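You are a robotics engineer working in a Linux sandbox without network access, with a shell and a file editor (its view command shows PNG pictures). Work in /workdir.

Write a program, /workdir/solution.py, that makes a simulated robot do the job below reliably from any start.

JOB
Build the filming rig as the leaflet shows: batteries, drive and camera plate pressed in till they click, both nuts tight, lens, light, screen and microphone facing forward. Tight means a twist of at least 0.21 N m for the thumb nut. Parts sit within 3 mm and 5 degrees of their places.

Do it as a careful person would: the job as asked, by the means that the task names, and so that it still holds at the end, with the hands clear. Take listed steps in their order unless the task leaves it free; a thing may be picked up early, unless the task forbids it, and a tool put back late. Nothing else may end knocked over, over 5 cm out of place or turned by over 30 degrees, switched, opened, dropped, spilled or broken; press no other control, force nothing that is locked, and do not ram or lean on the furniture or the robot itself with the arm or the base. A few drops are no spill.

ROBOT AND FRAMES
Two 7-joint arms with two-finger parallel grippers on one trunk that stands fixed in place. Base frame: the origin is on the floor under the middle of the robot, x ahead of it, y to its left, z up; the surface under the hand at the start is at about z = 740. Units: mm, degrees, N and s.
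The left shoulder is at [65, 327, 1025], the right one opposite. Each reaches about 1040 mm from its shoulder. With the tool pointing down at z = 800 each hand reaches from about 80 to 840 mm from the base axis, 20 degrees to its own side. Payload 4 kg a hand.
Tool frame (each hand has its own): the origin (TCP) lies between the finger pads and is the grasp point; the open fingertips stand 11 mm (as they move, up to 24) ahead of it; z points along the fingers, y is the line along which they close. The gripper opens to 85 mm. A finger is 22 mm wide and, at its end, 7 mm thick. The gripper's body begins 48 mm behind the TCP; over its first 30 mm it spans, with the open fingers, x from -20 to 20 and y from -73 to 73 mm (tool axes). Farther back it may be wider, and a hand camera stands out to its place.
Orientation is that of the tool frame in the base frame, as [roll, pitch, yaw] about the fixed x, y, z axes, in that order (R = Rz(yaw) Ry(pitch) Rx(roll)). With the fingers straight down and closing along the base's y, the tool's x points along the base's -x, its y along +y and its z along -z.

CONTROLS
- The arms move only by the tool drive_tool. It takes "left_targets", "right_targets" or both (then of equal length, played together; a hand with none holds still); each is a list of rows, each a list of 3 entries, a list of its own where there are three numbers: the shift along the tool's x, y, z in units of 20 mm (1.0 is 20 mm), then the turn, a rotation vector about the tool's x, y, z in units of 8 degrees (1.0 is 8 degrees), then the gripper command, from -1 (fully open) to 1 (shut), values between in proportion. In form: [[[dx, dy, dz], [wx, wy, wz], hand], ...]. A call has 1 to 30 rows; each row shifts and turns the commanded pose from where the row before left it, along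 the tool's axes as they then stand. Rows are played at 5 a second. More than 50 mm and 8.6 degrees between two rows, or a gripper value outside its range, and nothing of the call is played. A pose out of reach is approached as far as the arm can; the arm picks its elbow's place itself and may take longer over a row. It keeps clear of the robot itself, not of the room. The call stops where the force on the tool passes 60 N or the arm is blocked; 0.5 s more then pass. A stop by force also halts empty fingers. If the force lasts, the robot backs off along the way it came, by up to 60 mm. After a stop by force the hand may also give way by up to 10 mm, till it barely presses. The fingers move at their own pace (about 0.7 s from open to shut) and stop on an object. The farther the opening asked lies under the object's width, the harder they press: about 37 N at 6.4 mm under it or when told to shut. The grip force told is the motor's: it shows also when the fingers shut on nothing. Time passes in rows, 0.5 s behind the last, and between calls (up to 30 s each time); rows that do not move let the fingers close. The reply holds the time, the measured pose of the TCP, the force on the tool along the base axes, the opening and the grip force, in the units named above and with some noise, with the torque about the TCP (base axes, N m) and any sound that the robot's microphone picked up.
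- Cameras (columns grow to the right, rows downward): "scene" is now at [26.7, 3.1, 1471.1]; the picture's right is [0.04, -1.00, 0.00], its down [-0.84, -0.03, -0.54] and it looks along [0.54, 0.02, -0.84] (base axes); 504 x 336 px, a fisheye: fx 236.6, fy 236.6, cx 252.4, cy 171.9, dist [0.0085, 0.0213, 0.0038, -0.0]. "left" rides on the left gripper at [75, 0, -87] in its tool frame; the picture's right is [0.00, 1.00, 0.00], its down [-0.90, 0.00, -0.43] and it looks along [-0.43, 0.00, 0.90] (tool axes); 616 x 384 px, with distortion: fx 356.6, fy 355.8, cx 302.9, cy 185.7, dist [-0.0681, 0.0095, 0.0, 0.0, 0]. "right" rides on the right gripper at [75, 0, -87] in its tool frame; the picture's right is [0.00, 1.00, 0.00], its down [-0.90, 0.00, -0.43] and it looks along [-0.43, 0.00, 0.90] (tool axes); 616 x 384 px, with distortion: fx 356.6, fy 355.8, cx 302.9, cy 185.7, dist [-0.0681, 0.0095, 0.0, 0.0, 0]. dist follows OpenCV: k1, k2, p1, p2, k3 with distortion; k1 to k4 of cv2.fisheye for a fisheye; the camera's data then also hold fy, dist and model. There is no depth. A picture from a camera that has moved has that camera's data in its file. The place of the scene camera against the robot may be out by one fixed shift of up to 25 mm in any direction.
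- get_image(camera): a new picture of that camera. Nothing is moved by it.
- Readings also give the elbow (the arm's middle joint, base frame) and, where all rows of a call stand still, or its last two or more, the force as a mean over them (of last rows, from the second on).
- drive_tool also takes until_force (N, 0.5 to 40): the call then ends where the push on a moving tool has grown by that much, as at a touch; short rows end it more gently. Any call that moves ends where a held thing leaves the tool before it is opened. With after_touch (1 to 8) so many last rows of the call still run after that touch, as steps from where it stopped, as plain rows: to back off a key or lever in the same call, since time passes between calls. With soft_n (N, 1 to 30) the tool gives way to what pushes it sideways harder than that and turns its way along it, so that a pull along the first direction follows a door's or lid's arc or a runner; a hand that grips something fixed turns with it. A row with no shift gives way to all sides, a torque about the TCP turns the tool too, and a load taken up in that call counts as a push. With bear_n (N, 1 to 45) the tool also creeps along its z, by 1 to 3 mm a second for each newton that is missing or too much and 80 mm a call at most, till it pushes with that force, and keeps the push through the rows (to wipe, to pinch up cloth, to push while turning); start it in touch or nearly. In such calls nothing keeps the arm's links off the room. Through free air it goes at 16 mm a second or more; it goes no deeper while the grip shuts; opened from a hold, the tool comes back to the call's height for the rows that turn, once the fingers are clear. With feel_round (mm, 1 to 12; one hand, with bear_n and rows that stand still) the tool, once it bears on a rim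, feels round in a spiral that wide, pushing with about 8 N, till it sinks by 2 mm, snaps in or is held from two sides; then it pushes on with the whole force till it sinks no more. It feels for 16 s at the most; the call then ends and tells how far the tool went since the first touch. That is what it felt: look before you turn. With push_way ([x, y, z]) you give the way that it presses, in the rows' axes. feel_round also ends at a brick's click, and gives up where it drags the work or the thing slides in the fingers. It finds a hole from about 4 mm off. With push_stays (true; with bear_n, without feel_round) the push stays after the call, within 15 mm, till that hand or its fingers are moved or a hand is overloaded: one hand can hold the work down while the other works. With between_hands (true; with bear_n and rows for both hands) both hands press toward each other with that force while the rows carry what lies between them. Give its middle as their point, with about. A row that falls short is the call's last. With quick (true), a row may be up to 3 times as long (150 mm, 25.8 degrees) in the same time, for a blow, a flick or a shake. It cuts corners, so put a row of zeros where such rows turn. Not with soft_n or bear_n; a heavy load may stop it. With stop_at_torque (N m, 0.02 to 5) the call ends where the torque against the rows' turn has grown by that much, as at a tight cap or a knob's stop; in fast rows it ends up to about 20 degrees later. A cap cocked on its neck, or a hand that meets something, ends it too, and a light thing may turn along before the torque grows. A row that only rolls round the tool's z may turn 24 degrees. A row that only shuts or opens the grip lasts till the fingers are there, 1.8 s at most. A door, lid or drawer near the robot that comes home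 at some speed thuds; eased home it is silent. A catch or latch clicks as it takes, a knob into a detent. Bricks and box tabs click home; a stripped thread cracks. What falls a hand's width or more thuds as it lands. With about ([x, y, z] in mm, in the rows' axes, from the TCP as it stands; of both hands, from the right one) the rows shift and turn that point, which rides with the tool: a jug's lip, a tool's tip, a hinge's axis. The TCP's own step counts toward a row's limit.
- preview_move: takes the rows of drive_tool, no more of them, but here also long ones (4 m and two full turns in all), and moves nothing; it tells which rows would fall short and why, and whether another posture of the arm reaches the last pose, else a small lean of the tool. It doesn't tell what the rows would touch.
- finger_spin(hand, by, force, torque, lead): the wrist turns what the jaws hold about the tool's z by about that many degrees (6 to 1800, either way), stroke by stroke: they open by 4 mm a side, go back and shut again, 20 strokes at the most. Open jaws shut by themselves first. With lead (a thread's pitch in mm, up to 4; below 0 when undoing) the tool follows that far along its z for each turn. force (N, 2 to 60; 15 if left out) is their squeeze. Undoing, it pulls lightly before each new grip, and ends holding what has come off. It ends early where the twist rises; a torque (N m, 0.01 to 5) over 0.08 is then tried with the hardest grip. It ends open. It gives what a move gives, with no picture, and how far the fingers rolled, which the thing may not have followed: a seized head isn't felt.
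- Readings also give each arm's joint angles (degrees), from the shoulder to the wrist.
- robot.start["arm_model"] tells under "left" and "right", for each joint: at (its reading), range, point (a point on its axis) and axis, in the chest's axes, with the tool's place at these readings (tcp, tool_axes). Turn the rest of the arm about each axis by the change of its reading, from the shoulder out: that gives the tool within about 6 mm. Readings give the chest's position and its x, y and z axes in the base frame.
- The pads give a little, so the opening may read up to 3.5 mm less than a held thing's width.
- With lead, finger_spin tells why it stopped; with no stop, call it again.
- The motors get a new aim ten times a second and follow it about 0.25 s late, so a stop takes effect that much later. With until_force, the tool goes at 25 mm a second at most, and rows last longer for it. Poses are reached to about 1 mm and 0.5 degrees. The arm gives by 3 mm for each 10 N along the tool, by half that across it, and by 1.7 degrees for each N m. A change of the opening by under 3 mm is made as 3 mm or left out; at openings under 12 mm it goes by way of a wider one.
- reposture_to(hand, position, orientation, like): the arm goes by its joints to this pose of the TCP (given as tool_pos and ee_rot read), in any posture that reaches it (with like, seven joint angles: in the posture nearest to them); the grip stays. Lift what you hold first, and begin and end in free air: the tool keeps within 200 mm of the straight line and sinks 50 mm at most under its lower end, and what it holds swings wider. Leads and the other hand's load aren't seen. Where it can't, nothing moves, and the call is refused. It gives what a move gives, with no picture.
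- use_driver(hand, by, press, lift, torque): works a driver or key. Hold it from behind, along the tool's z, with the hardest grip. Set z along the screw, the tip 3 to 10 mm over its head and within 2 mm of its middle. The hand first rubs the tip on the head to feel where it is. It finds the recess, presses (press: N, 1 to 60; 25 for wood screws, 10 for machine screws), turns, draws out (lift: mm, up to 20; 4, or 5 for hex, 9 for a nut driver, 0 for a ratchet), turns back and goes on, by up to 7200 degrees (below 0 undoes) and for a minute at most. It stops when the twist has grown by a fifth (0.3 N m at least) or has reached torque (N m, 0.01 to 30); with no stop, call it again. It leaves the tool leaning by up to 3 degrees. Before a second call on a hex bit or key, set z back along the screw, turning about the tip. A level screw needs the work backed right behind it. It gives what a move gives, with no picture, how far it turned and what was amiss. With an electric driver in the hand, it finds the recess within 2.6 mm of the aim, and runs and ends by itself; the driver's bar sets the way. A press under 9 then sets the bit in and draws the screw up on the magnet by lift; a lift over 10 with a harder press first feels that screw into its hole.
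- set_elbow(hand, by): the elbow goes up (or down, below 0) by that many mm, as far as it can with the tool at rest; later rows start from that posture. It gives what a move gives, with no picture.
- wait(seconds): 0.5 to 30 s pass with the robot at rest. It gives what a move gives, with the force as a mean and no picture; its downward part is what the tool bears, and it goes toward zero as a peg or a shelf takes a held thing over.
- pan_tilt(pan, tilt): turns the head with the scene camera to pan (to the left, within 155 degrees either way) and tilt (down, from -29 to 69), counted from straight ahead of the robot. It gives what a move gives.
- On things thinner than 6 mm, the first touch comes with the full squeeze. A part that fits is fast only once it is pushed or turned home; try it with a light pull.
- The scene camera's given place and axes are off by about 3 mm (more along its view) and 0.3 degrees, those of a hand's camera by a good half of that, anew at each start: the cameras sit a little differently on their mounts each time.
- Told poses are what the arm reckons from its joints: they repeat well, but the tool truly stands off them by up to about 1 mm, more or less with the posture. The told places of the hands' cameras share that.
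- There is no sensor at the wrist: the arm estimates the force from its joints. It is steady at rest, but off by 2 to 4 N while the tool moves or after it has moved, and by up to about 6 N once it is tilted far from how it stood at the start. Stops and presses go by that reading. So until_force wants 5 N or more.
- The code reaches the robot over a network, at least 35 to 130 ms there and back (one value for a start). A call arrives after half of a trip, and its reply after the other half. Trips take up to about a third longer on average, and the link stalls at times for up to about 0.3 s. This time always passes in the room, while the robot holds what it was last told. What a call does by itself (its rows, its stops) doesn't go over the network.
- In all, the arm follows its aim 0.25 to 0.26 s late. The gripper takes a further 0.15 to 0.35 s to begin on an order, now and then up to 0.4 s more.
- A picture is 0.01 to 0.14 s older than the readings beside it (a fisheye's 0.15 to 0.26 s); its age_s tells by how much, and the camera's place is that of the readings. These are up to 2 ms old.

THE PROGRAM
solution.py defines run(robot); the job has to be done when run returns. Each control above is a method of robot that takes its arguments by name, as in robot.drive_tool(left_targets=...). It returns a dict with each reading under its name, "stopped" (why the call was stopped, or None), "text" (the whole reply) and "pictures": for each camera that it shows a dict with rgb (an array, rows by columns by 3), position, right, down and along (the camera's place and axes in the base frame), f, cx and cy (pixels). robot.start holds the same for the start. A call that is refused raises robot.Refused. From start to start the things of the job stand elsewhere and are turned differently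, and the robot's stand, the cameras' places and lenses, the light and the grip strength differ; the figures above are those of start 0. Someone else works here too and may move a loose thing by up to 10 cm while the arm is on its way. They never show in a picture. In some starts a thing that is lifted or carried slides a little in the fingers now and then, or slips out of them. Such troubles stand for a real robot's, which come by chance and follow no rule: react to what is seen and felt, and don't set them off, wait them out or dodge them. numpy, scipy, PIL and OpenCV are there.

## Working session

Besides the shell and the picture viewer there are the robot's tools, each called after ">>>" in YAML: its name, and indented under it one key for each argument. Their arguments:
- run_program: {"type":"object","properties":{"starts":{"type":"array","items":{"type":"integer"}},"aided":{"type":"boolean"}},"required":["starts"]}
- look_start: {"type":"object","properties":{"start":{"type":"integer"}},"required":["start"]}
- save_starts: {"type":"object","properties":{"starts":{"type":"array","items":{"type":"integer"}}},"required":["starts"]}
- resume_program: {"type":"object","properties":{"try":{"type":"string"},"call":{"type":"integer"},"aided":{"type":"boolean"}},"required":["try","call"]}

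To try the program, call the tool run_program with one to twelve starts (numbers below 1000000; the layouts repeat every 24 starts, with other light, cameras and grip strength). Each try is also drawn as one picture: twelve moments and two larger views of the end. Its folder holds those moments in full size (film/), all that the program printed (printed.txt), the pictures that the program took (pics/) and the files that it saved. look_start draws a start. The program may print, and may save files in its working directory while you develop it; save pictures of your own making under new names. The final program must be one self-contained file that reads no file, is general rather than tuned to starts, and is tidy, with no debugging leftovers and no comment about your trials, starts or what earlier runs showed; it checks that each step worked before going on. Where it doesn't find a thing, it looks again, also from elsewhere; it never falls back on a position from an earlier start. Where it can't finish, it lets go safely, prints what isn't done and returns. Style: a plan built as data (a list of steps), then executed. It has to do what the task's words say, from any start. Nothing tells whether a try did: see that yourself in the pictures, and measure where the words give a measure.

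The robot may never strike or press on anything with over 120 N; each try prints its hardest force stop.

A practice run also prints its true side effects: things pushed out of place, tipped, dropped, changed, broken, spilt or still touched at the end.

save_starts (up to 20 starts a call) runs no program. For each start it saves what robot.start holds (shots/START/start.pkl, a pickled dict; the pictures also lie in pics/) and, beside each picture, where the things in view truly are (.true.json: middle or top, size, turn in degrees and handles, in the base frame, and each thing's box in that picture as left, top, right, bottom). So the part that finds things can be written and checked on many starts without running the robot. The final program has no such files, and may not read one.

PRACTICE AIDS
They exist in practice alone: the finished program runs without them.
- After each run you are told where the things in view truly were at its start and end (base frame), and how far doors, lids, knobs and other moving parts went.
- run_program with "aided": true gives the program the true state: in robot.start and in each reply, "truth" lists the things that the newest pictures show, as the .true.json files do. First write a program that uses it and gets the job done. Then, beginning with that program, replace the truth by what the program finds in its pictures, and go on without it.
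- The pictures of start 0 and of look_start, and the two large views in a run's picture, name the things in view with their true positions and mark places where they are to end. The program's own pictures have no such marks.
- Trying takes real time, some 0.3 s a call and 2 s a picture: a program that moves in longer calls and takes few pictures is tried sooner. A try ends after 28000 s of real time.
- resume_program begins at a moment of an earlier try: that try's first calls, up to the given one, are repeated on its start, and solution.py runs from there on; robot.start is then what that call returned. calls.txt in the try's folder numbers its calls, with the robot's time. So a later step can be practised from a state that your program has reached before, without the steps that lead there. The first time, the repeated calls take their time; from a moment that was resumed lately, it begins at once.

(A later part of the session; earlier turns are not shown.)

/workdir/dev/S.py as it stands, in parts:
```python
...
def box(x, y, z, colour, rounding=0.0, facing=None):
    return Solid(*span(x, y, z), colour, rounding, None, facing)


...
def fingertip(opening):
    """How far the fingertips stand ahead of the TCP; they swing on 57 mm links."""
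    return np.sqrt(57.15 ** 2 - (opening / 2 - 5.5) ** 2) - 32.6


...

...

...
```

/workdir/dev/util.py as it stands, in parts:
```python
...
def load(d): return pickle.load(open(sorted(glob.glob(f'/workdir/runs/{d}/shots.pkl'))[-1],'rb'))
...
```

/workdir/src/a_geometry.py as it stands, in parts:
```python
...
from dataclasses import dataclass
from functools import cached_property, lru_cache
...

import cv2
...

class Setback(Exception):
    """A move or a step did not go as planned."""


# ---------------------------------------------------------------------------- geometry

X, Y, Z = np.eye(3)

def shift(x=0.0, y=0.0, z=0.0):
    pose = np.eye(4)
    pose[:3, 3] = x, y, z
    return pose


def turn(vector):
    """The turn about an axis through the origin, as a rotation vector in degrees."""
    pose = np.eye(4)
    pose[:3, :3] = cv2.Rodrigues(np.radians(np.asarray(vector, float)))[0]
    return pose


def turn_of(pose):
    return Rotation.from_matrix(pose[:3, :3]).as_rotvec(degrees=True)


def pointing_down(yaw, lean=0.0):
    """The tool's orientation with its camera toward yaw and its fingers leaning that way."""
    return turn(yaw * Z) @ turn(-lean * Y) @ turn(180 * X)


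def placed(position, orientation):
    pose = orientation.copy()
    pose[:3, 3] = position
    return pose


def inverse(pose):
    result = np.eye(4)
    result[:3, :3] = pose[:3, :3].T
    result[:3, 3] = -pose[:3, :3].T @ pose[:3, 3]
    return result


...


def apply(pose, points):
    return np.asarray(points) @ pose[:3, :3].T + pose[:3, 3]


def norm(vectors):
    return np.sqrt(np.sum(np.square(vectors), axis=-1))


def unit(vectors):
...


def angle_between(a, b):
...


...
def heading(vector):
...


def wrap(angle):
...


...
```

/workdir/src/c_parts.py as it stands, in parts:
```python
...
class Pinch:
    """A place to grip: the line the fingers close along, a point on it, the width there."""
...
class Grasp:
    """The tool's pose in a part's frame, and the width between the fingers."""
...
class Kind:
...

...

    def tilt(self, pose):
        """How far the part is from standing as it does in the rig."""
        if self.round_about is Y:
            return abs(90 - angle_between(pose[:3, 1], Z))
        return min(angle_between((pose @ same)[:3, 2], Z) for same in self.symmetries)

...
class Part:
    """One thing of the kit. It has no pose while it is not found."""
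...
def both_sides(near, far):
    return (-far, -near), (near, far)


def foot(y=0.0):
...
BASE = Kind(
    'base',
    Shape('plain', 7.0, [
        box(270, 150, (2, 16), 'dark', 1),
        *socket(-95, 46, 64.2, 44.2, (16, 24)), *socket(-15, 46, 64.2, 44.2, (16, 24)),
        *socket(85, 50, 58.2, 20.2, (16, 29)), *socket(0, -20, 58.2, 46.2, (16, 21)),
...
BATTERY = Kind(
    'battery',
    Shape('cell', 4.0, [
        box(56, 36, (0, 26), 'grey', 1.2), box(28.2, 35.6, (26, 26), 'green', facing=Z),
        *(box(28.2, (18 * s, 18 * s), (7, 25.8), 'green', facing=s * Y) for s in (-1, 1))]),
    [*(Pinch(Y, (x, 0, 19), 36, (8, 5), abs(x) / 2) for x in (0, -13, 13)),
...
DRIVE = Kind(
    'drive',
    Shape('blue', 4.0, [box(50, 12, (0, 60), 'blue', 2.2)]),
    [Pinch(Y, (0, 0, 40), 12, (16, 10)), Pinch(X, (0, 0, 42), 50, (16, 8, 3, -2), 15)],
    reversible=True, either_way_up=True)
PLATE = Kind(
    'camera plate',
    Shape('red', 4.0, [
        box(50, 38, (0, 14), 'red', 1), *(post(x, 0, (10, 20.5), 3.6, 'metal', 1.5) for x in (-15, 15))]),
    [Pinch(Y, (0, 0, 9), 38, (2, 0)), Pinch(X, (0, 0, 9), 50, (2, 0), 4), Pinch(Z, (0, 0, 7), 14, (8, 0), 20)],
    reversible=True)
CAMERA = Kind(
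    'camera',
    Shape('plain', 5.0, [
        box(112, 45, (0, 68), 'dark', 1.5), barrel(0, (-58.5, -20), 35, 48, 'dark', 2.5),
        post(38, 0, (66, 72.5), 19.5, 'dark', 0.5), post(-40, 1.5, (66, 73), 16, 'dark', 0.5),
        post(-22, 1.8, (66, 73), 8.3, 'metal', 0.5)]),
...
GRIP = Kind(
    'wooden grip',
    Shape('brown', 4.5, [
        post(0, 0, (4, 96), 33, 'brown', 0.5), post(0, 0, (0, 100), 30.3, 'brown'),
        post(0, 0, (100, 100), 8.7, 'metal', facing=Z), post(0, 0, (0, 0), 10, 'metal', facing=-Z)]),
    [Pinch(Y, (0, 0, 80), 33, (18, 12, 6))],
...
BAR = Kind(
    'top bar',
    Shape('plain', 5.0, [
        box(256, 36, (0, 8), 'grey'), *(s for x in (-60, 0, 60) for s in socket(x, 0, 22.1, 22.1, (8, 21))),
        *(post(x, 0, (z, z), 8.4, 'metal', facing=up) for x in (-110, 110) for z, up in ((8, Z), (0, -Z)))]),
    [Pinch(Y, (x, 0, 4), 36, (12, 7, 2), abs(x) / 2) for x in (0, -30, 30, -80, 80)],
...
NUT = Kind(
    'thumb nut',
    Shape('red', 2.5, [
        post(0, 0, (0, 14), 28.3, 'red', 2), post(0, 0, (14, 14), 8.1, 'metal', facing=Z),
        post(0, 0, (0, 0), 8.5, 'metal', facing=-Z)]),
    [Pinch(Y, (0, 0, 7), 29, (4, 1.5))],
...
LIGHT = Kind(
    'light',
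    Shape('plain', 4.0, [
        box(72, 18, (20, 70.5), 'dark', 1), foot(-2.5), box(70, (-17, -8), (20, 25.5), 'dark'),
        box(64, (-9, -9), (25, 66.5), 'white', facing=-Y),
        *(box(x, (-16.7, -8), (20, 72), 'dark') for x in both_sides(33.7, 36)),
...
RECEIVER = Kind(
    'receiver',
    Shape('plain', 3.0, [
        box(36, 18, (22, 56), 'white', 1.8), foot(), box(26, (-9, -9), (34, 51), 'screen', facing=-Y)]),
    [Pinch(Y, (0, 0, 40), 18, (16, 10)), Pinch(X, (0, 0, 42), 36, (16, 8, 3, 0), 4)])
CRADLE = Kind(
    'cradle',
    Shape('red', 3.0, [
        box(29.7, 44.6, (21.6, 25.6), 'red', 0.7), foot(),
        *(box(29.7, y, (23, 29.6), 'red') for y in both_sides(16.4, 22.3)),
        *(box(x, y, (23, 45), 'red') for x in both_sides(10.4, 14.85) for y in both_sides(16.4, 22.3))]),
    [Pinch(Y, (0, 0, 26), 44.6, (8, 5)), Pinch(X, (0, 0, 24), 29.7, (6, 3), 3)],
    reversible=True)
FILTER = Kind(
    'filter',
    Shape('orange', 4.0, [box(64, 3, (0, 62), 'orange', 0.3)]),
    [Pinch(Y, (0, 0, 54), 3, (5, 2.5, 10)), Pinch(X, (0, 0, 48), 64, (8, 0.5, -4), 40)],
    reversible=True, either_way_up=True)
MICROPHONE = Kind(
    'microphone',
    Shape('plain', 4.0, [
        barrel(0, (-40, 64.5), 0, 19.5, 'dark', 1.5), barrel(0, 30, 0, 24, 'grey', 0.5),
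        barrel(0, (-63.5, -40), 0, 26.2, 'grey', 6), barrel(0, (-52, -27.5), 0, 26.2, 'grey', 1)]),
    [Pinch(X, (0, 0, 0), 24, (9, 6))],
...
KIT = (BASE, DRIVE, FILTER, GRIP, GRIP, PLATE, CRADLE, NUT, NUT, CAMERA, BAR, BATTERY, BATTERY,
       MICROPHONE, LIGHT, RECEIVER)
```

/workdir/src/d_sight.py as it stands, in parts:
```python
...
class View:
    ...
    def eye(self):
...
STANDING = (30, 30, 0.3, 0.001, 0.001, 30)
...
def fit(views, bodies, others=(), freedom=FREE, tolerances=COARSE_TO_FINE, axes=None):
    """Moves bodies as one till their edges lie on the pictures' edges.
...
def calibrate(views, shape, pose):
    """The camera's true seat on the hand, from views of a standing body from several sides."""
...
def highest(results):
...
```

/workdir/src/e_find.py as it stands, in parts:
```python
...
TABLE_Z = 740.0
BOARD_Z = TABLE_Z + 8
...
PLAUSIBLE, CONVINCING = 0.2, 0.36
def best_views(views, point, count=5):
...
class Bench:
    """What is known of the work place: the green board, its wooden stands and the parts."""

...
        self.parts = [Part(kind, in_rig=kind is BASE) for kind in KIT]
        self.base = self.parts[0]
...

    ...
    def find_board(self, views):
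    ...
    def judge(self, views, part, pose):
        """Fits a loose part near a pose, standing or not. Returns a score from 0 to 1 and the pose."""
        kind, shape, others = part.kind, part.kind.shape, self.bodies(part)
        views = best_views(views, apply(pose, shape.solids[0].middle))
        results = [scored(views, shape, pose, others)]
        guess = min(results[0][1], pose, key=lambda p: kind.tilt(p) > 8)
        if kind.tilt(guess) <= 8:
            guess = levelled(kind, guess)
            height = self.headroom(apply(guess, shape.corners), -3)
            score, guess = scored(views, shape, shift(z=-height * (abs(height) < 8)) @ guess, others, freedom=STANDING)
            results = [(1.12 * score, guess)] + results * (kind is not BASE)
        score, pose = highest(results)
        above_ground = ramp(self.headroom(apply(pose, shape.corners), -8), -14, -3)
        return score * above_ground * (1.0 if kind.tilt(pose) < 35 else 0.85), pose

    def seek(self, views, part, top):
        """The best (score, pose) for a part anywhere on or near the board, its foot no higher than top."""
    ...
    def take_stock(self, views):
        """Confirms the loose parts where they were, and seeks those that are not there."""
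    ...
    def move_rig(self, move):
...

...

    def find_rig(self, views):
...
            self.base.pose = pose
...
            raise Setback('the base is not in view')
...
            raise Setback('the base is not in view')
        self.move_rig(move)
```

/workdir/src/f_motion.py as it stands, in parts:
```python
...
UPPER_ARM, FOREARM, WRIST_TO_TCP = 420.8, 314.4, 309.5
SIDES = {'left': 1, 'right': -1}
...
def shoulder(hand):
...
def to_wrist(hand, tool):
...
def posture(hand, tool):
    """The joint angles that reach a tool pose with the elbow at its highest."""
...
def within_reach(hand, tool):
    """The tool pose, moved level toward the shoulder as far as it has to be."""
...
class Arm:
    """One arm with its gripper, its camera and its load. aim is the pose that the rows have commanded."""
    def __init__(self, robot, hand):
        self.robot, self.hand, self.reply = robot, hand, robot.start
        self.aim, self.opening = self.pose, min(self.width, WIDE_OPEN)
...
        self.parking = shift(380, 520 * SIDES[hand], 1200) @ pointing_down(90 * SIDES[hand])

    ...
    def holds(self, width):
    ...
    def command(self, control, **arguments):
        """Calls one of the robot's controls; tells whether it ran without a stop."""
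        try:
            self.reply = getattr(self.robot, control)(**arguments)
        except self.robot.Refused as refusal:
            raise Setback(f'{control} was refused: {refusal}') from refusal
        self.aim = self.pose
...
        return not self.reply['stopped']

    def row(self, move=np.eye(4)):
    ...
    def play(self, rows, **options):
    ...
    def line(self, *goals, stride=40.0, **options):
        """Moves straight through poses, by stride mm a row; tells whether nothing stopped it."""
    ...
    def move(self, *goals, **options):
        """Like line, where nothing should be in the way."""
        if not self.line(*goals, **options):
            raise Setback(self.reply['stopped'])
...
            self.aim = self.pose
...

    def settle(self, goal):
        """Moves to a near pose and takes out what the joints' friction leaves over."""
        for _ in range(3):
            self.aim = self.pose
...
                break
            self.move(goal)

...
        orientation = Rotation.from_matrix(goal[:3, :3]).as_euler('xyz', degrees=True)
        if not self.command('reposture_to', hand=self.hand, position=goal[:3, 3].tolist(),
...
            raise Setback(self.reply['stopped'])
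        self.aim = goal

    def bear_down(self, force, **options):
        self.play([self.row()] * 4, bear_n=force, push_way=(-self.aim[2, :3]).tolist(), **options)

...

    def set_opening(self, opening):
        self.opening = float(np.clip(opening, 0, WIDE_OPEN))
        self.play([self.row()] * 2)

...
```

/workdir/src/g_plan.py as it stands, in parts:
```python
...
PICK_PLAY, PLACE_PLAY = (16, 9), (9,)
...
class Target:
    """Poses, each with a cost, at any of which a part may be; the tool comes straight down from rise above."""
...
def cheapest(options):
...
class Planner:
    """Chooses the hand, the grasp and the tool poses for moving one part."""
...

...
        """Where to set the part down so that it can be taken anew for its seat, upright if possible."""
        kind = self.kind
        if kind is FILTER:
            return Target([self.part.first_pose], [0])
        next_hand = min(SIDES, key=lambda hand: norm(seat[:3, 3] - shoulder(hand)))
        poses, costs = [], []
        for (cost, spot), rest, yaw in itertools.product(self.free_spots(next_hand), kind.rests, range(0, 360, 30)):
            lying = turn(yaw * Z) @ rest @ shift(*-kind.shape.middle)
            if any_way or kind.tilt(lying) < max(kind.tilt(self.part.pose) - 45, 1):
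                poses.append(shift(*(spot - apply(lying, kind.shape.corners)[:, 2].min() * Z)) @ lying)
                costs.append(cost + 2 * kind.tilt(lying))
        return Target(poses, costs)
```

```bash
cd /workdir && python3 - <<'E'
s=open('src/c_parts.py').read()
s=s.replace("box(29.7, 44.4, (20, 24), 'red', 0.7)","box(29.7, 44.6, (21.6, 25.6), 'red', 0.7)").replace("box(29.7, y, (22, 28), 'red') for y in both_sides(16.4, 22.2)","box(29.7, y, (23, 29.6), 'red') for y in both_sides(16.4, 22.3)").replace("(22, 43.5), 'red') for x in both_sides(10.4, 14.85) for y in both_sides(16.4, 22.2)","(23, 45), 'red') for x in both_sides(10.4, 14.85) for y in both_sides(16.4, 22.3)")
s=s.replace("[Pinch(Y, (0, 0, 25), 44.4, (8, 5)), Pinch(X, (0, 0, 23), 29.7, (6, 3), 3)]","[Pinch(Y, (0, 0, 26), 44.6, (8, 5)), Pinch(X, (0, 0, 24), 29.7, (6, 3), 3)]")
s=s.replace("foot(-2.4)","foot(-2.5)").replace("(20, 25), 'dark'","(20, 25.5), 'dark'")
open('src/c_parts.py','w').write(s)

s=open('src/e_find.py').read()
a=s.index("    def follow_rig")
s=s[:a]+'''    def fit_rig(self, views, guess=np.eye(4)):
        """Fits the rig as a whole. Returns how well its edges agree, and how far it has moved."""
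        bodies = [(part.kind.shape, guess @ part.pose) for part in self.rig]
        move, support = fit(views, bodies, self.bodies(*self.rig), STANDING)
        return support, move @ guess

    def find_rig(self, views):
        _, pose = Bench(self.board, self.half).seek(views, Part(BASE), BOARD_Z)
        if self.base.pose is None:
            self.base.pose = pose
        if self.base.pose is None:
            raise Setback('the base is not in view')
        guesses = [self.base.pose] + ([] if pose is None else [pose, pose @ turn(180 * Z)])
        support, move = highest(self.fit_rig(best_views(views, guess[:3, 3]), guess @ inverse(self.base.pose))
                                for guess in guesses)
        if support < PLAUSIBLE:
            raise Setback('the base is not in view')
        self.move_rig(move)
'''
s=s.replace('''    def __init__(self):
        self.parts''','''    def __init__(self, board=None, half=None):
        self.parts''').replace("self.board, self.half, self.stands = None, None, None","self.board, self.half, self.stands = board, half, None")
s=s.replace("results = [(1.08 * score, guess)]","results = [(1.12 * score, guess)]")
open('src/e_find.py','w').write(s)

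s=open('src/f_motion.py').read()
s=s.replace('''class Setback(Exception):
    """A move or a step did not go as planned."""


''','')
s=s.replace("self.mount, self.load = np.eye(4), None","self.mount, self.load, self.clicked = np.eye(4), None, False")
s=s.replace('''        self.aim = self.pose
        return not''','''        self.aim = self.pose
        self.clicked |= bool(re.search('heard:.*(snap|click)', self.reply['text']))
        return not''')
a=s.index("    def swing_to");b=s.index("    def set_opening")
s=s[:a]+'''    def swing_to(self, goal, bound_for=None):
        """Moves through free air by the joints, ending with the elbow up and the wrist ready for a later pose."""
        joints = posture(self.hand, goal)
        if bound_for is not None:
            joints[6] = posture(self.hand, bound_for)[6]
        orientation = Rotation.from_matrix(goal[:3, :3]).as_euler('xyz', degrees=True)
        if not self.command('reposture_to', hand=self.hand, position=goal[:3, 3].tolist(),
                            orientation=orientation.tolist(), like=joints.tolist()):
            raise Setback(self.reply['stopped'])
        self.aim = goal

    def bear_down(self, force, **options):
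        self.play([self.row()] * 4, bear_n=force, push_way=(-self.aim[2, :3]).tolist(), **options)

    def spin(self, degrees, torque, lead):
        """Turns a nut in strokes. Returns how far the fingers rolled, and whether the twist rose to torque."""
        self.command('finger_spin', hand=self.hand, by=degrees, force=20, torque=torque, lead=lead)
        self.opening, stop = self.width, self.reply['stopped'] or ''
        if stop and 'twist' not in stop:
            raise Setback(stop)
        return self.reply['fingers rolled'], 'rose to the torque' in stop

'''+s[b:]
s=s.replace('''        if not self.line(*goals, **options):
            raise Setback(self.reply['stopped'])
''','''        if not self.line(*goals, **options):
            raise Setback(self.reply['stopped'])
        if not close_to(self.pose, self.aim, 15, 5):
            self.aim = self.pose
            raise Setback(f'the {self.hand} arm fell short')
''')
s=s.replace("if norm(self.aim[:3, 3] - goal[:3, 3]) < 0.4 and norm(turn_of(inverse(self.aim) @ goal)) < 0.2:","if close_to(self.aim, goal, 0.5, 0.25):")
open('src/f_motion.py','w').write(s)

s=open('src/a_geometry.py').read()
s=s.replace('''def apply(''','''def close_to(a, b, distance, angle):
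    return norm(a[:3, 3] - b[:3, 3]) < distance and norm(turn_of(inverse(a) @ b)) < angle


def apply(''')
s=s.replace('''
# ---------------------------------------------------------------------------- geometry''','''

class Setback(Exception):
    """A move or a step did not go as planned."""


# ---------------------------------------------------------------------------- geometry''')
open('src/a_geometry.py','w').write(s)
s=open('src/c_parts.py').read()
s=s.replace('''    def tilt(self, pose):''','''    def nearest(self, pose, other):
        """Of the poses that are the same as pose for this part, the one turned most like other."""
        poses = pose @ self.equivalents
        return poses[np.argmax(np.sum(poses[:, :3, :3] * other[:3, :3], axis=(1, 2)))]

    def tilt(self, pose):''')
open('src/c_parts.py','w').write(s)
E
cat > src/h_handle.py <<'E'


# ---------------------------------------------------------------------------- handling

TOUCH = 7.0
SURVEY_Z = TABLE_Z + 355
HELD_FIRM = (0.7, 0.4, 0.7, 0.4, 0.7, 0.4)
HELD_SLIDING = (30, 0.4, 30, 0.4, 30, 0.4)
SETTLED = (1.5, 1.5, 1.0, 1.0, 1.0, 2.0)
FINE = (2, 1, 0.5)


class Handler:
    """Looks, carries and sets down, with one arm over the bench at a time."""

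    def __init__(self, robot):
        self.arms = {hand: Arm(robot, hand) for hand in SIDES}
        self.arm = self.arms['left']
        self.bench = Bench()
        self.surveys, self.calibrated = 0, False

    def way_up(self, tool):
        """Poses that lead from a tool pose to where hand and load swing clear of all parts."""
        arm = self.arm
        top = max([BOARD_Z + 140] + [apply(pose, shape.corners)[:, 2].max() for shape, pose in self.bench.bodies()])
        tips = apply(inverse(arm.load.grasp.tool), arm.load.kind.shape.corners) if arm.load else np.zeros((1, 3))
        length = max(norm(tips + WRIST_TO_TCP * Z).max(), WRIST_TO_TCP + 25)
        rise = max(top + 45 + length - apply(tool, -WRIST_TO_TCP * Z)[2], 0)
        return [within_reach(arm.hand, shift(z=share * rise) @ tool) for share in (0.5, 1.0)]

    def in_lane(self, tool):
        """The pose drawn back from whatever stands behind the board."""
        behind = apply(inverse(self.bench.board), tool[:3, 3])[0] - self.bench.half[0]
        return shift(-max(behind + 130, 0)) @ tool if tool[2, 3] < SURVEY_Z - 10 else tool

    def aside(self, tool):
        """A pose high over a tool pose from which the camera sees the gap between the fingers at a slant."""
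        top = self.way_up(tool)[-1]
        across = 70 * unit(top[:3, 1] * [1, 1, 0])
        sides = [within_reach(self.arm.hand, shift(*(side * across)) @ top) for side in (-1, 1)]
        return min(sides, key=lambda pose: 2 * pose[0, 3] + norm(to_wrist(self.arm.hand, pose)))

    def climb(self):
        way = self.way_up(self.arm.aim)
        if self.bench.board is not None and not close_to(self.arm.aim, self.in_lane(way[-1]), 8, 1):
            self.arm.move(*way, self.in_lane(way[-1]))

    def park(self):
        if not close_to(self.arm.aim, self.arm.parking, 20, 10):
            self.climb()
            self.arm.swing_to(self.arm.parking)

    def use(self, hand):
        if hand != self.arm.hand:
            self.park()
            self.arm = self.arms[hand]
        return self.arm

    def fly_over(self, tool):
        """Brings the hand to the clear pose over a tool pose."""
        top = self.way_up(tool)[-1]
        if not close_to(self.way_up(self.arm.aim)[-1], top, 90, 25):
            self.climb()
            self.arm.swing_to(self.in_lane(top), tool)
        if not close_to(self.arm.aim, top, 2, 1):
            self.arm.move(*self.way_up(self.arm.aim), top)

    def come_down(self, tool):
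        self.arm.move(*reversed(self.way_up(tool)), tool)

    def look(self):
        """Takes a picture. A load is fitted in it, and its grasp renewed if it has slid."""
        view, part = self.arm.look(), self.arm.load
        if part:
            if not self.arm.holds(part.grasp.width):
                raise Setback(f'the {part.kind.name} slipped out of the fingers')
            shape, pads = part.kind.shape, view.tool @ shift(z=10)
            expected = view.tool @ inverse(part.grasp.tool)
            firm, part.pose = scored([view], shape, expected, (), freedom=HELD_FIRM, tolerances=FINE, axes=pads)
            guesses = [pads @ shift(x, 0, z) @ turn(pitch * Y) @ inverse(pads) @ expected
                       for x, z, pitch in itertools.product((0, -8, 8), (0, -8, 8, 18), (0, -15, 15))]
            slid, pose = highest(scored([view], shape, guess, (), freedom=HELD_SLIDING, axes=pads) for guess in guesses)
            if slid > 1.15 * firm + 0.02:
                part.pose, part.grasp = pose, Grasp(inverse(pose) @ view.tool, part.grasp.width)
            view.blockers.append(part.body)
        return view

    def survey(self):
        """Photographs the whole bench with both hands, from other places each time, and finds all parts."""
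        bench, views = self.bench, {}
        for hand in SIDES:
            self.use(hand)
            self.park()
        for hand in SIDES:
            self.use(hand)
            views[hand] = [self.look()]
        if bench.board is None:
            bench.find_board(sum(views.values(), []))
        depth, spread = ((110, 0), (135, 50), (70, -50))[self.surveys % 3]
        self.surveys += 1
        for hand, side in SIDES.items():
            arm = self.use(hand)
            spots = [(-depth, 450), (-depth, 270), (-depth, 90), (depth, 90), (depth, 270), (depth, 450)]
            for k, (x, y) in enumerate(spots):
                spot = apply(bench.board, [x - 30, side * (y + spread), SURVEY_Z - BOARD_Z])
                (arm.move if k else arm.swing_to)(within_reach(hand, placed(spot, pointing_down(0, 25))))
                views[hand].append(self.look())
        bench.find_board(sum(views.values(), []))
        bench.find_rig(sum(views.values(), []))
        if not self.calibrated:
            for hand in reversed(SIDES):
                self.calibrate_camera(hand, views[hand])
            self.calibrated = True
            bench.move_rig(bench.fit_rig(best_views(sum(views.values(), []), bench.base.pose[:3, 3], 6))[1])
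        bench.take_stock(sum(views.values(), []))

    def calibrate_camera(self, hand, views):
        """Adds three views of the base to a hand's views, and finds from all how its camera sits."""
        arm, spot = self.use(hand), self.bench.base.pose[:3, 3] + [-20, 40 * SIDES[hand], 190]
        for yaw in (-120, 0, 120):
            arm.swing_to(within_reach(hand, placed(spot, pointing_down(heading(spot - shoulder(hand)) + yaw))))
            views.append(self.look())
        arm.mount = calibrate(views, *self.bench.base.body)

    def take(self, transfer):
        """Looks at a part once more from close by, grips it and lifts it."""
        arm, part, grasp, tool = self.use(transfer.hand), transfer.part, transfer.grasp, transfer.pick.tool
        upward = unit(Z - tool[2, 1] * tool[:3, 1])
        hover = within_reach(arm.hand, shift(*(65 * upward)) @ tool)
        self.fly_over(self.aside(hover))
        arm.set_opening(max(transfer.pick.opening, 40))
        views = [self.look()]
        self.come_down(hover)
        views.append(self.look())
        score, pose = self.bench.judge(views, part, part.pose)
        pose = part.kind.nearest(pose, part.pose)
        if score < PLAUSIBLE or not close_to(pose, part.pose, 9, 15):
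            raise Setback(f'the {part.kind.name} is not where it was')
        tool, part.pose = pose @ inverse(part.pose) @ tool, pose
        arm.set_opening(transfer.pick.opening)
        arm.aim = hover
        arm.line(within_reach(arm.hand, shift(*(50 * upward)) @ tool), shift(*(30 * upward)) @ tool, tool,
                 stride=5, until_force=TOUCH + 1)
        if not close_to(arm.pose, tool, 4, 2):
            raise Setback(f'the fingers met something beside the {part.kind.name}')
        arm.set_opening(0)
        error = inverse(tool) @ arm.pose
        if not (arm.holds(grasp.width) and arm.line(shift(z=20) @ arm.aim, stride=5, until_force=20)):
            raise Setback(f'the {part.kind.name} did not come up in the fingers')
        arm.load = part
        part.grasp = Grasp(grasp.tool @ shift(*(error[:3, 3] * [1, 0, 1])) @ turn(turn_of(error) * Y), grasp.width)

    def let_go(self):
        """Opens the fingers a little; a load is taken to stay where it is."""
        arm, part = self.arm, self.arm.load
        if part:
            part.pose = arm.pose @ inverse(part.grasp.tool) if arm.holds(part.grasp.width) else None
            part.grasp = arm.load = None
        arm.set_opening(max(arm.width + PLACE_PLAY[0], 15))

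    def set_down(self, target):
        arm, part = self.arm, self.arm.load
        for _ in range(3):
            grasp = part.grasp
            tool = Planner(self.bench, part).reach(arm.hand, target, grasp).tool
            if tool is None:
                break
            self.fly_over(tool)
            self.look()
            if part.grasp is grasp:
                self.come_down(shift(z=target.rise) @ tool)
                arm.line(shift(z=-4) @ tool, stride=3, until_force=TOUCH - 1)
                self.let_go()
                return
        raise Setback(f'there is no way to set the {part.kind.name} down')

    def recover(self):
        """Frees the hand after a setback, keeping a load that it still holds."""
        arm = self.arm
        arm.line(arm.aim)
        if not arm.holds(arm.load.grasp.width) if arm.load else arm.opening == 0:
            self.let_go()
        self.climb()
E
sed -i 's/def calibrate(views, shape, pose, others):/def calibrate(views, shape, pose):/; s/trace(views, \[(shape, pose)\], others, 2.5 \* tolerance)/trace(views, [(shape, pose)], (), 2.5 * tolerance)/' src/d_sight.py
cat > src/i_build.py <<'E'


# ---------------------------------------------------------------------------- building

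ATTEMPTS = 8
STOPOVER_COST = 70.0
CLICK_FORCE = 44.0
NUT_TORQUE, NUT_PITCH, NUT_TRAVEL = 0.32, 1.25, 7.5


@dataclass
class Step:
    """One step of the leaflet: a part goes straight down onto a host and is then finished.

    The part meets its host at entry mm over its seat, and is lowered to proud mm over it.
    """
    title: str
    kind: Kind
    host: Kind
    seat: tuple
    entry: float
    proud: float
    finish: Callable


class Builder(Handler):
    """Carries out the steps."""

    def host(self, step):
        return next(part for part in self.bench.rig if part.kind is step.host)

    def seat(self, step):
        return self.host(step).pose @ shift(*step.seat)

    def target(self, step):
        """The seat, or the way into it from where the part may be let go if the fingers have no room."""
        if step.kind is NUT:
            return Target([self.seat(step)], [0], step.entry + 15, lean=5)
        heights = np.linspace(0, 0.65 * step.entry, 5)
        return Target([self.seat(step) @ shift(z=height) for height in heights], [0, 30, 40, 50, 60], step.entry + 10)

    def height_over_seat(self, step, pose):
        """How high a part stands over its seat; infinite if it is not in line with it."""
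        kind, seat = step.kind, self.seat(step)
        offset = inverse(seat) @ kind.nearest(pose, seat)
        way, axis = apply(offset, kind.shape.middle) - kind.shape.middle, kind.round_about
        angle = norm(turn_of(offset)) if axis is None else angle_between(offset[:3, :3] @ axis, axis)
        return abs(way[2]) if norm(way[:2]) < 3 and angle < 5 else np.inf

    def loose(self, step):
        return [part for part in self.bench.parts
                if part.kind is step.kind and part.pose is not None and not (part.in_rig or part.grasp)]

    def carry_out(self, step):
        """Works at a step till it is done, looking the bench over again after each setback."""
        upset, stopovers = self.bench.stands is None, 0
        for attempt in range(1, ATTEMPTS + 1):
            try:
                if upset:
                    self.recover()
                    self.survey()
                upset = False
                part = next((p for p in self.loose(step) if self.height_over_seat(step, p.pose) < step.entry + 2), None)
                part = part or self.bring(step, STOPOVER_COST * (1 + 3 * stopovers))
                if part:
                    step.finish(self, step, part)
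                    part.in_rig = True
                    return
                stopovers += 1
            except Setback as setback:
                print(f'{step.title}: {setback}')
                upset = True
                if attempt == ATTEMPTS:
                    raise
        raise Setback(f'the {step.kind.name} could not be brought to its seat')

    def fetch(self, step, stopover_cost):
        """Takes a part for a step. Returns where it has to stop over first, if anywhere."""
        planners = [Planner(self.bench, part) for part in self.loose(step)]
        if not planners:
            raise Setback(f'no {step.kind.name} is in sight')
        best, stopover = cheapest(planner.transfer(self.target(step)) for planner in planners), None
        for planner in planners if best.cost > stopover_cost else ():
            place = planner.stopover(self.seat(step))
            transfer = planner.transfer(place)
            transfer.cost += stopover_cost
            if transfer.cost < best.cost:
                best, stopover = transfer, place
        if best.part is None:
            raise Setback(f'the {step.kind.name} lies where it cannot be gripped')
        self.take(best)
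        return stopover

    def bring(self, step, stopover_cost):
        """Returns a part that is lowered into its seat and still held, or None if it was set down on the way."""
        loaded = [hand for hand, arm in self.arms.items() if arm.load]
        stopover = None if loaded else self.fetch(step, stopover_cost)
        part = self.use(loaded[0]).load if loaded else self.arm.load
        if stopover is None and self.insert(step, part):
            return part
        self.set_down(stopover or Planner(self.bench, part).stopover(self.seat(step), any_way=True))
        return None

    def insert(self, step, part):
        """Lines the held part up by sight and lowers it; tells whether it went in."""
        arm, host, misses = self.arm, self.host(step), 0
        for _ in range(5):
            grasp, target = part.grasp, self.target(step)
            tool = Planner(self.bench, part).reach(arm.hand, target, grasp).tool
            if tool is None or misses == 2:
                break
            on_host = inverse(host.pose) @ tool @ inverse(grasp.tool)
            hover = within_reach(arm.hand, shift(z=step.entry + 18) @ tool)
            self.fly_over(hover)
            self.follow_rig(self.look())
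            if part.grasp is grasp:
                self.come_down(hover)
                view = self.look()
                self.follow_rig(view, host)
            if part.grasp is grasp:
                goal = host.pose @ on_host @ inverse(part.pose) @ view.tool
                arm.settle(shift(z=step.entry + 6) @ goal)
                if self.lower(step, goal):
                    return True
                misses += 1
        return False

    def follow_rig(self, view, host=None):
        """Renews the rig's pose from one view, and then that of a part that has play in it."""
        support, move = self.bench.fit_rig([view])
        if support < 1.4 * PLAUSIBLE:
            raise Setback('the rig is not where it was')
        self.bench.move_rig(move)
        if host not in (None, self.bench.base):
            host.pose = scored([view], *host.body, self.bench.bodies(host), freedom=HELD_FIRM, tolerances=FINE)[1]

    def lower(self, step, goal):
        """Lowers the held part to a goal, feeling for the opening if it lands early."""
        arm = self.arm
        arm.clicked = False

        def height():
            return arm.pose[2, 3] - goal[2, 3]

        for search in ({}, {'feel_round': 2}, {'feel_round': 4}, None):
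            arm.line(shift(z=-height() - 3) @ arm.aim, stride=3 if height() < 40 else 5, until_force=TOUCH)
            if not arm.holds(arm.load.grasp.width):
                raise Setback(f'the {step.kind.name} slipped out of the fingers')
            if search is None or height() < step.proud + 2.5:
                break
            arm.bear_down(18, **search)
            if height() < step.proud + 2.5:
                break
        return height() < step.proud + 2.5

    def inspect(self, step, part):
        """Draws the empty hand back, looks at the part twice and returns its height over the seat."""
        arm = self.arm
        arm.move(shift(z=25) @ arm.aim, within_reach(arm.hand, shift(z=60) @ arm.aim), stride=15)
        arm.set_opening(max(arm.opening, 45))
        views = [self.look()]
        arm.move(*self.way_up(arm.aim), self.aside(arm.aim))
        views.append(self.look())
        self.bench.move_rig(self.bench.fit_rig(views)[1])
        score, part.pose = highest(
            scored(views, part.kind.shape, guess, self.bench.bodies(part), freedom=SETTLED, tolerances=FINE)
            for guess in (self.seat(step), part.kind.nearest(part.pose, self.seat(step))))
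        height = self.height_over_seat(step, part.pose)
        if score < PLAUSIBLE or height > step.entry + 2:
            raise Setback(f'the {part.kind.name} is not seen in its place')
        return height

    def reach_over(self, part, grasps, opening):
        """Brings whichever empty hand suits best to just over one of several tool poses on a part."""
        planner, target = Planner(self.bench, part), Target([part.pose], [0], 20)
        hand, reach = min(((hand, planner.reach(hand, target, grasp)) for hand in SIDES for grasp in grasps),
                          key=lambda option: option[1].cost + 10 * (option[0] != self.arm.hand))
        if reach.tool is None:
            raise Setback(f'the {part.kind.name} is out of reach')
        self.use(hand)
        self.fly_over(reach.tool)
        self.arm.set_opening(opening)
        self.come_down(shift(z=target.rise) @ reach.tool)
        return reach.tool

    def press_top(self, step, part, force):
        """Presses on a part with the shut fingers and returns the height over the seat that they feel."""
        body = part.kind.shape.solids[0]
        top = shift(*(body.middle + body.half * Z))
        part.pose = self.seat(step)
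        pokes = [Grasp(top @ pointing_down(yaw) @ shift(z=-fingertip(0)), 0) for yaw in range(0, 360, 45)]
        tool = self.reach_over(part, pokes, 0)
        self.arm.clicked = False
        self.arm.line(shift(z=-3) @ tool, stride=3, until_force=TOUCH)
        for share in (0.5, 1.0, 1.0):
            self.arm.bear_down(share * force)
        return self.arm.pose[2, 3] - tool[2, 3]

    def let_rest(self, step, part):
        if part.grasp:
            self.let_go()
            if self.inspect(step, part) < 2.5:
                return
        self.press_top(step, part, 12)
        if self.inspect(step, part) > 3:
            raise Setback(f'the {part.kind.name} stands proud')

    def click_in(self, step, part):
        if part.grasp:
            for force, search in ((CLICK_FORCE / 2, {}), (CLICK_FORCE, {}), (CLICK_FORCE, {'feel_round': 2})):
                if not self.arm.clicked:
                    self.arm.bear_down(force, **search)
            self.let_go()
            if self.arm.clicked:
                part.pose = self.seat(step)
                return
            self.inspect(step, part)
        if self.press_top(step, part, CLICK_FORCE) > 1 and not self.arm.clicked:
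            raise Setback(f'the {part.kind.name} has not clicked')

    def screw_down(self, step, part):
        """Runs a nut down till the twist rises, and once more to be sure that it turns no further."""
        pinch = part.kind.pinches[0]
        lift = pinch.point[2] - pinch.depths[0] + fingertip(pinch.width)
        travel = NUT_TRAVEL if part.grasp else self.height_over_seat(step, part.pose)
        part.pose = self.seat(step) @ shift(z=travel)
        if not part.grasp:
            tool = self.reach_over(part, [Grasp(shift(z=lift) @ pointing_down(0), pinch.width)], pinch.width + 12)
            self.arm.move(tool, stride=3, until_force=TOUCH)
        arm, was_tight = self.arm, False
        part.grasp = arm.load = None
        for degrees in (240, 720, 720, 720, 720, 720, 720):
            rolled, tight = arm.spin(degrees, NUT_TORQUE, NUT_PITCH)
            travel = max(travel - NUT_PITCH * rolled / 360, 0)
            score, part.pose = scored([self.look()], part.kind.shape, self.seat(step) @ shift(z=travel),
                                      self.bench.bodies(part), freedom=SETTLED, tolerances=FINE)
            if score < PLAUSIBLE:
                raise Setback('the nut is not on its rod')
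            if tight and was_tight:
                break
            was_tight = tight
            spot = [*part.pose[:2, 3], self.seat(step)[2, 3] + travel + lift]
            arm.settle(placed(spot, pointing_down(heading(arm.pose[:, 0]))))
        else:
            raise Setback('the nut does not get tight')
        if self.inspect(step, part) > 2.5:
            raise Setback('the nut binds before it is down')

    def stand_clear(self):
        """Sets down what is still held and parks both arms."""
        for hand in (self.arm.hand, *SIDES):
            try:
                arm = self.use(hand)
                self.recover()
                if arm.load:
                    self.set_down(Planner(self.bench, arm.load).stopover(arm.pose, any_way=True))
                self.park()
            except Setback as setback:
                print(f'While standing clear: {setback}')


# ---------------------------------------------------------------------------- the plan
# Left and right are as seen from the rig's front, the side away from the batteries.

PLAN = [
    Step('press in the left battery', BATTERY, BASE, (-95, 46, 16), 8, 4.5, Builder.click_in),
    Step('press in the right battery', BATTERY, BASE, (-15, 46, 16), 8, 4.5, Builder.click_in),
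    Step('press in the drive', DRIVE, BASE, (85, 50, 16), 13, 4.5, Builder.click_in),
    Step('press in the camera plate', PLATE, BASE, (0, -20, 16), 5, 4, Builder.click_in),
    Step('set the camera on its plate', CAMERA, PLATE, (0, 0, 14), 7, 0.5, Builder.let_rest),
    Step('slide the left grip on', GRIP, BASE, (-110, -20, 16), 117, 1.5, Builder.let_rest),
    Step('slide the right grip on', GRIP, BASE, (110, -20, 16), 117, 1.5, Builder.let_rest),
    Step('lay the top bar on', BAR, BASE, (0, -20, 116), 17, 1.5, Builder.let_rest),
    Step('tighten the left thumb nut', NUT, BASE, (-110, -20, 124), 9, NUT_TRAVEL, Builder.screw_down),
    Step('tighten the right thumb nut', NUT, BASE, (110, -20, 124), 9, NUT_TRAVEL, Builder.screw_down),
    Step('stand the light in its shoe', LIGHT, BAR, (-60, 2.5, 8), 13, 1, Builder.let_rest),
    Step('stand the receiver in its shoe', RECEIVER, BAR, (0, 0, 8), 13, 1, Builder.let_rest),
    Step('stand the cradle in its shoe', CRADLE, BAR, (60, 0, 8), 13, 1, Builder.let_rest),
    Step('slide the filter into the light', FILTER, LIGHT, (0, -11.7, 26), 46, 1.5, Builder.let_rest),
    Step('lay the microphone in its cradle', MICROPHONE, CRADLE, (0, 0, 40), 15, 0.5, Builder.let_rest),
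]


def run(robot):
    builder, remaining = Builder(robot), list(PLAN)
    try:
        while remaining:
            builder.carry_out(remaining[0])
            remaining.pop(0)
    except Setback:
        print('Not done: ' + '; '.join(step.title for step in remaining))
    finally:
        builder.stand_clear()
E
python3 - <<'E'
s=open('/workdir/src/g_plan.py').read()
s=s.replace("def stopover(self, seat):","def stopover(self, seat, any_way=False):").replace("if kind.tilt(lying) < max(","if any_way or kind.tilt(lying) < max(")
open('/workdir/src/g_plan.py','w').write(s)
s=open('/workdir/src/a_geometry.py').read()
s=s.replace("lru_cache\n","lru_cache\nfrom typing import Callable\n",1)
open('/workdir/src/a_geometry.py','w').write(s)
E
cat > dev/spy.py <<'E'
import pickle,time,os,sys,traceback,builtins
np.set_printoptions(precision=1,suppress=True,linewidth=200)
KN={'rig base':BASE,'rig battery':BATTERY,'video drive':DRIVE,'camera plate':PLATE,'video camera':CAMERA,'wooden grip':GRIP,'top bar':BAR,'thumb nut':NUT,'video light':LIGHT,'sound receiver':RECEIVER,'microphone cradle':CRADLE,'warm filter':FILTER,'microphone':MICROPHONE}
SPY=None
def log(*a):
    with open('log.txt','a') as f: builtins.print(f"{SPY.n} {SPY.last['clock']:.0f}s",*a,file=f)
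def print(*a): builtins.print(*a);log('PRINT',*a)
def stack(): return '>'.join(f.name for f in traceback.extract_stack()[:-2] if f.name not in('<module>','run','f','w','command','play','<genexpr>','line','move','main','carry_out','bring','fetch','highest','real_run') and 'solution' in f.filename)
class Spy:
    def __init__(s,r): s.r=r;s.start=r.start;s.Refused=r.Refused;s.shots=[];s.last=r.start;s.tag='';s.n=0;s.T=[]
    def __getattr__(s,n):
        def f(**k):
            t=time.time();s.n+=1;d=getattr(s.r,n)(**k)
            if n=='get_image':
                p=dict(d['pictures'][k['camera']]);p.update(truth=d.get('truth'),cam=k['camera'],tag=s.tag,where=stack(),n=s.n,read={k:v for k,v in s.last.items() if k not in('pictures','text','truth','arm_model')},
                  parts=[(q.kind.name,q.pose,q.in_rig,q.grasp and (q.grasp.tool,q.grasp.width)) for q in s.b.bench.parts],mount=s.b.arm.mount,board=(s.b.bench.board,s.b.bench.half))
                with open('shots.pk','ab') as g: pickle.dump(p,g)
                s.shots.append(0);s.T=d.get('truth') or [];log('   shot',len(s.shots)-1,stack())
            else:
                s.last=d;h=k.get('hand') or ('left' if 'left_targets' in k else 'right')
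                with open('text.txt','a') as g: builtins.print(s.n,d['clock'],stack(),h[0],n[:6],*[f'{a}={len(b) if "targets" in a else b}' for a,b in k.items() if a not in('hand','position','orientation','like','push_way')],np.array(d[h+'_tool_pos']),np.array(d[h+'_ee_rot']),'F',np.array(d[h+'_contact_force']),'w',d[h+'_grip_width'],np.int32(d[h+'_joint angles']),(d['stopped'] or '')[:110],*re.findall('heard.*|fingers rolled.*|.*felt.*|.*first touch.*',d['text']),f'{time.time()-t:.0f}',file=g)
            return d
        return f
def terr(K,P):
    T=[t for t in SPY.T if KN.get(t['name']) is K]
    if P is None or not T: return ''
    m=apply(P,K.shape.middle);t=min(T,key=lambda t:norm(m-t['centre']));dy=wrap(heading(P[:3,0])-t['yaw']) if K is not MICROPHONE else wrap(heading(P[:3,1])-90-t['yaw'])
    if K.reversible: dy=wrap(2*dy)/2
    return f"err {m-t['centre']} yaw {0 if K.round_about is Z else dy:.1f} tilt {K.tilt(P):.1f}/{t['tilt']}"
def wrapm(c,n,after):
    o=getattr(c,n)
    def w(*a,**k):
        t=time.process_time();r=o(*a,**k);after(r,time.process_time()-t,*a,**k);return r
    setattr(c,n,w)
def lean(T): return None if T is None else round(angle_between(T[:3,2],-Z))
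wrapm(Bench,'judge',lambda r,t,b,v,p,q: 'seek' in stack() or log('   judge',p.kind.name,round(r[0],2),apply(r[1],p.kind.shape.middle),round(p.kind.tilt(r[1])),terr(p.kind,r[1])))
wrapm(Bench,'seek',lambda r,t,b,v,p,q: log('   seek',p.kind.name,round(r[0],2),r[1] is not None and (apply(r[1],p.kind.shape.middle),round(p.kind.tilt(r[1]))),terr(p.kind,r[1]),f'{t:.0f}s'))
wrapm(Bench,'fit_rig',lambda r,t,b,*a: log('   rig',round(r[0],2),apply(r[1],b.base.pose[:3,3]),round(heading((r[1]@b.base.pose)[:,0]),2),terr(BASE,r[1]@b.base.pose)))
wrapm(Bench,'find_board',lambda r,t,b,v: log('   board',b.board[:3,3],turn_of(b.board)[2].round(1),b.half))
wrapm(Planner,'transfer',lambda r,t,p,g: log('   plan',p.kind.name,len(g.poses),round(r.cost,1),r.hand,r.grasp and (r.grasp.width,r.grasp.cost,lean(r.grasp.tool),lean(r.pick.tool),round(r.pick.cost),r.pick.opening),f'{t:.1f}s'))
wrapm(Handler,'calibrate_camera',lambda r,t,s,h,v: log('   mount',h,s.arm.mount[:3,3],turn_of(s.arm.mount).round(2).tolist()))
wrapm(Builder,'lower',lambda r,t,s,st,g: log('   lower',r,s.arm.pose[:3,3]-g[:3,3]))
wrapm(Builder,'press_top',lambda r,t,s,*a: log('   press_top',round(r,1),s.arm.clicked))
SC=[]
_scored=scored
def scored(*a,**k):
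    r=_scored(*a,**k);SC.append(r);del SC[:-40]
    if sys._getframe(1).f_code.co_name in('screw_down','follow_rig') or stack().endswith('inspect'):
        K=[K for K in KIT if K.shape is a[1]][0];log('   fit',stack(),K.name,round(r[0],2),(inverse(a[2])@r[1])[:3,3],turn_of(inverse(a[2])@r[1]),terr(K,r[1]))
    return r
_look=Handler.look
def w(s):
    p=s.arm.load;g=p and p.grasp;del SC[:];v=_look(s)
    if p: d=inverse(v.tool)@p.pose@g.tool;log('   held','SLID' if p.grasp is not g else '',round(SC[0][0],2),round(highest(SC[1:])[0],2),apply(d,Z*10)-Z*10,turn_of(d),terr(p.kind,p.pose))
    return v
Handler.look=w
_co=Builder.carry_out
def w(s,step):
    SPY.b=s;SPY.tag=step.title;log('STEP',step.title);_co(s,step)
Builder.carry_out=w
real_run=run
def run(robot):
    global SPY
    SPY=Spy(robot);t=time.time()
    try: real_run(SPY)
    except Exception: log(traceback.format_exc());raise
    d=robot.get_image(camera='scene');pickle.dump(d.get('truth'),open('end.pkl','wb'))
    log('END',round(time.time()-t),'cpu',round(time.process_time()))
E
cat > dev/only_survey.py <<'E'
def w(s,step):
    SPY.b=s
    if step is PLAN[0]: s.survey()
Builder.carry_out=w
E
python3 dev/build.py dev/spy.py dev/only_survey.py && python3 -c "import solution" && wc -l src/*.py | tail -1; df -h /workdir | tail -1
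```

```text
 1679 total
/dev/vda        252G  1.8G   80G   3% /
```

>>> run_program:
  starts: [31,34]
  aided: true

```text
start 31: the program ran to its end; ended at 173 s after 69 calls; force stops 0; side effects: none; picture: runs/009_start31/film.png
truly, at the start (base frame, mm): rig base middle [435.0, 10.0, 814.0], turned -90.0 degrees; wooden grip middle [553.0, 316.0, 798.0], turned 140.0 degrees; wooden grip middle [583.0, -163.0, 798.0], turned -120.0 degrees; video camera middle [398.0, 433.0, 784.0], turned -33.0 degrees; top bar middle [454.0, -427.0, 760.0], turned 13.0 degrees; video light middle [684.0, -308.0, 753.0], turned -109.0 degrees; warm filter middle [535.0, 400.0, 779.0], turned 0.0 degrees; sound receiver middle [465.0, 303.0, 776.0], turned -59.0 degrees; microphone cradle middle [380.0, -195.0, 770.0], turned 93.0 degrees; microphone middle [411.0, -245.0, 761.0], turned -93.0 degrees; rig battery middle [555.0, 158.0, 761.0], turned -172.0 degrees; thumb nut middle [328.0, 180.0, 755.0], turned 87.0 degrees; rig battery middle [597.0, -34.0, 761.0], turned 172.0 degrees; thumb nut middle [407.0, -320.0, 755.0], turned -170.0 degrees; video drive middle [585.0, -80.0, 778.0], turned 0.0 degrees; camera plate middle [307.0, 117.0, 758.0], turned 164.0 degrees
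truly, at the end (base frame, mm): rig base middle [435.0, 10.0, 814.0], turned -90.0 degrees; wooden grip middle [553.0, 316.0, 798.0], turned 140.0 degrees; wooden grip middle [583.0, -163.0, 798.0], turned -120.0 degrees; video camera middle [398.0, 433.0, 784.0], turned -33.0 degrees; top bar middle [454.0, -427.0, 760.0], turned 13.0 degrees; video light middle [684.0, -308.0, 753.0], turned -109.0 degrees; warm filter middle [535.0, 400.0, 779.0], turned 0.0 degrees; sound receiver middle [465.0, 303.0, 776.0], turned -59.0 degrees; microphone cradle middle [380.0, -195.0, 770.0], turned 93.0 degrees; microphone middle [411.0, -245.0, 761.0], turned -93.0 degrees; rig battery middle [555.0, 158.0, 761.0], turned -172.0 degrees; thumb nut middle [328.0, 180.0, 755.0], turned 87.0 degrees; rig battery middle [597.0, -34.0, 761.0], turned 172.0 degrees; thumb nut middle [407.0, -320.0, 755.0], turned -170.0 degrees; video drive middle [585.0, -80.0, 778.0], turned 0.0 degrees; camera plate middle [307.0, 117.0, 758.0], turned 164.0 degrees

start 34: the program ran to its end; ended at 175 s after 69 calls; force stops 0; side effects: none; picture: runs/009_start34/film.png
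truly, at the start (base frame, mm): rig base middle [384.0, -52.0, 814.0], turned -89.0 degrees; wooden grip middle [571.0, 34.0, 798.0], turned -155.0 degrees; wooden grip middle [663.0, -241.0, 757.0], turned 87.0 degrees; video camera middle [296.0, 354.0, 784.0], turned 136.0 degrees; top bar middle [411.0, -478.0, 762.0], turned -31.0 degrees; video light middle [494.0, -249.0, 784.0], turned -113.0 degrees; warm filter middle [479.0, 340.0, 779.0], turned 1.0 degrees; sound receiver middle [483.0, -27.0, 776.0], turned -78.0 degrees; microphone cradle middle [356.0, -302.0, 770.0], turned 102.0 degrees; microphone middle [398.0, -351.0, 766.0], turned -89.0 degrees; rig battery middle [572.0, 157.0, 761.0], turned 13.0 degrees; thumb nut middle [370.0, 252.0, 755.0], turned 90.0 degrees; rig battery middle [559.0, -88.0, 761.0], turned -161.0 degrees; thumb nut middle [404.0, -248.0, 755.0], turned -19.0 degrees; video drive middle [535.0, -140.0, 778.0], turned 1.0 degrees; camera plate middle [286.0, 209.0, 758.0], turned -4.0 degrees
truly, at the end (base frame, mm): rig base middle [384.0, -52.0, 814.0], turned -89.0 degrees; wooden grip middle [571.0, 34.0, 798.0], turned -155.0 degrees; wooden grip middle [663.0, -241.0, 757.0], turned 87.0 degrees; video camera middle [296.0, 354.0, 784.0], turned 136.0 degrees; top bar middle [411.0, -478.0, 762.0], turned -31.0 degrees; video light middle [494.0, -249.0, 784.0], turned -113.0 degrees; warm filter middle [479.0, 340.0, 779.0], turned 1.0 degrees; sound receiver middle [483.0, -27.0, 776.0], turned -78.0 degrees; microphone cradle middle [356.0, -302.0, 770.0], turned 102.0 degrees; microphone middle [398.0, -351.0, 766.0], turned -89.0 degrees; rig battery middle [572.0, 157.0, 761.0], turned 13.0 degrees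; thumb nut middle [370.0, 252.0, 755.0], turned 90.0 degrees; rig battery middle [559.0, -88.0, 761.0], turned -161.0 degrees; thumb nut middle [404.0, -248.0, 755.0], turned -19.0 degrees; video drive middle [535.0, -140.0, 778.0], turned 1.0 degrees; camera plate middle [286.0, 209.0, 758.0], turned -4.0 degrees
```

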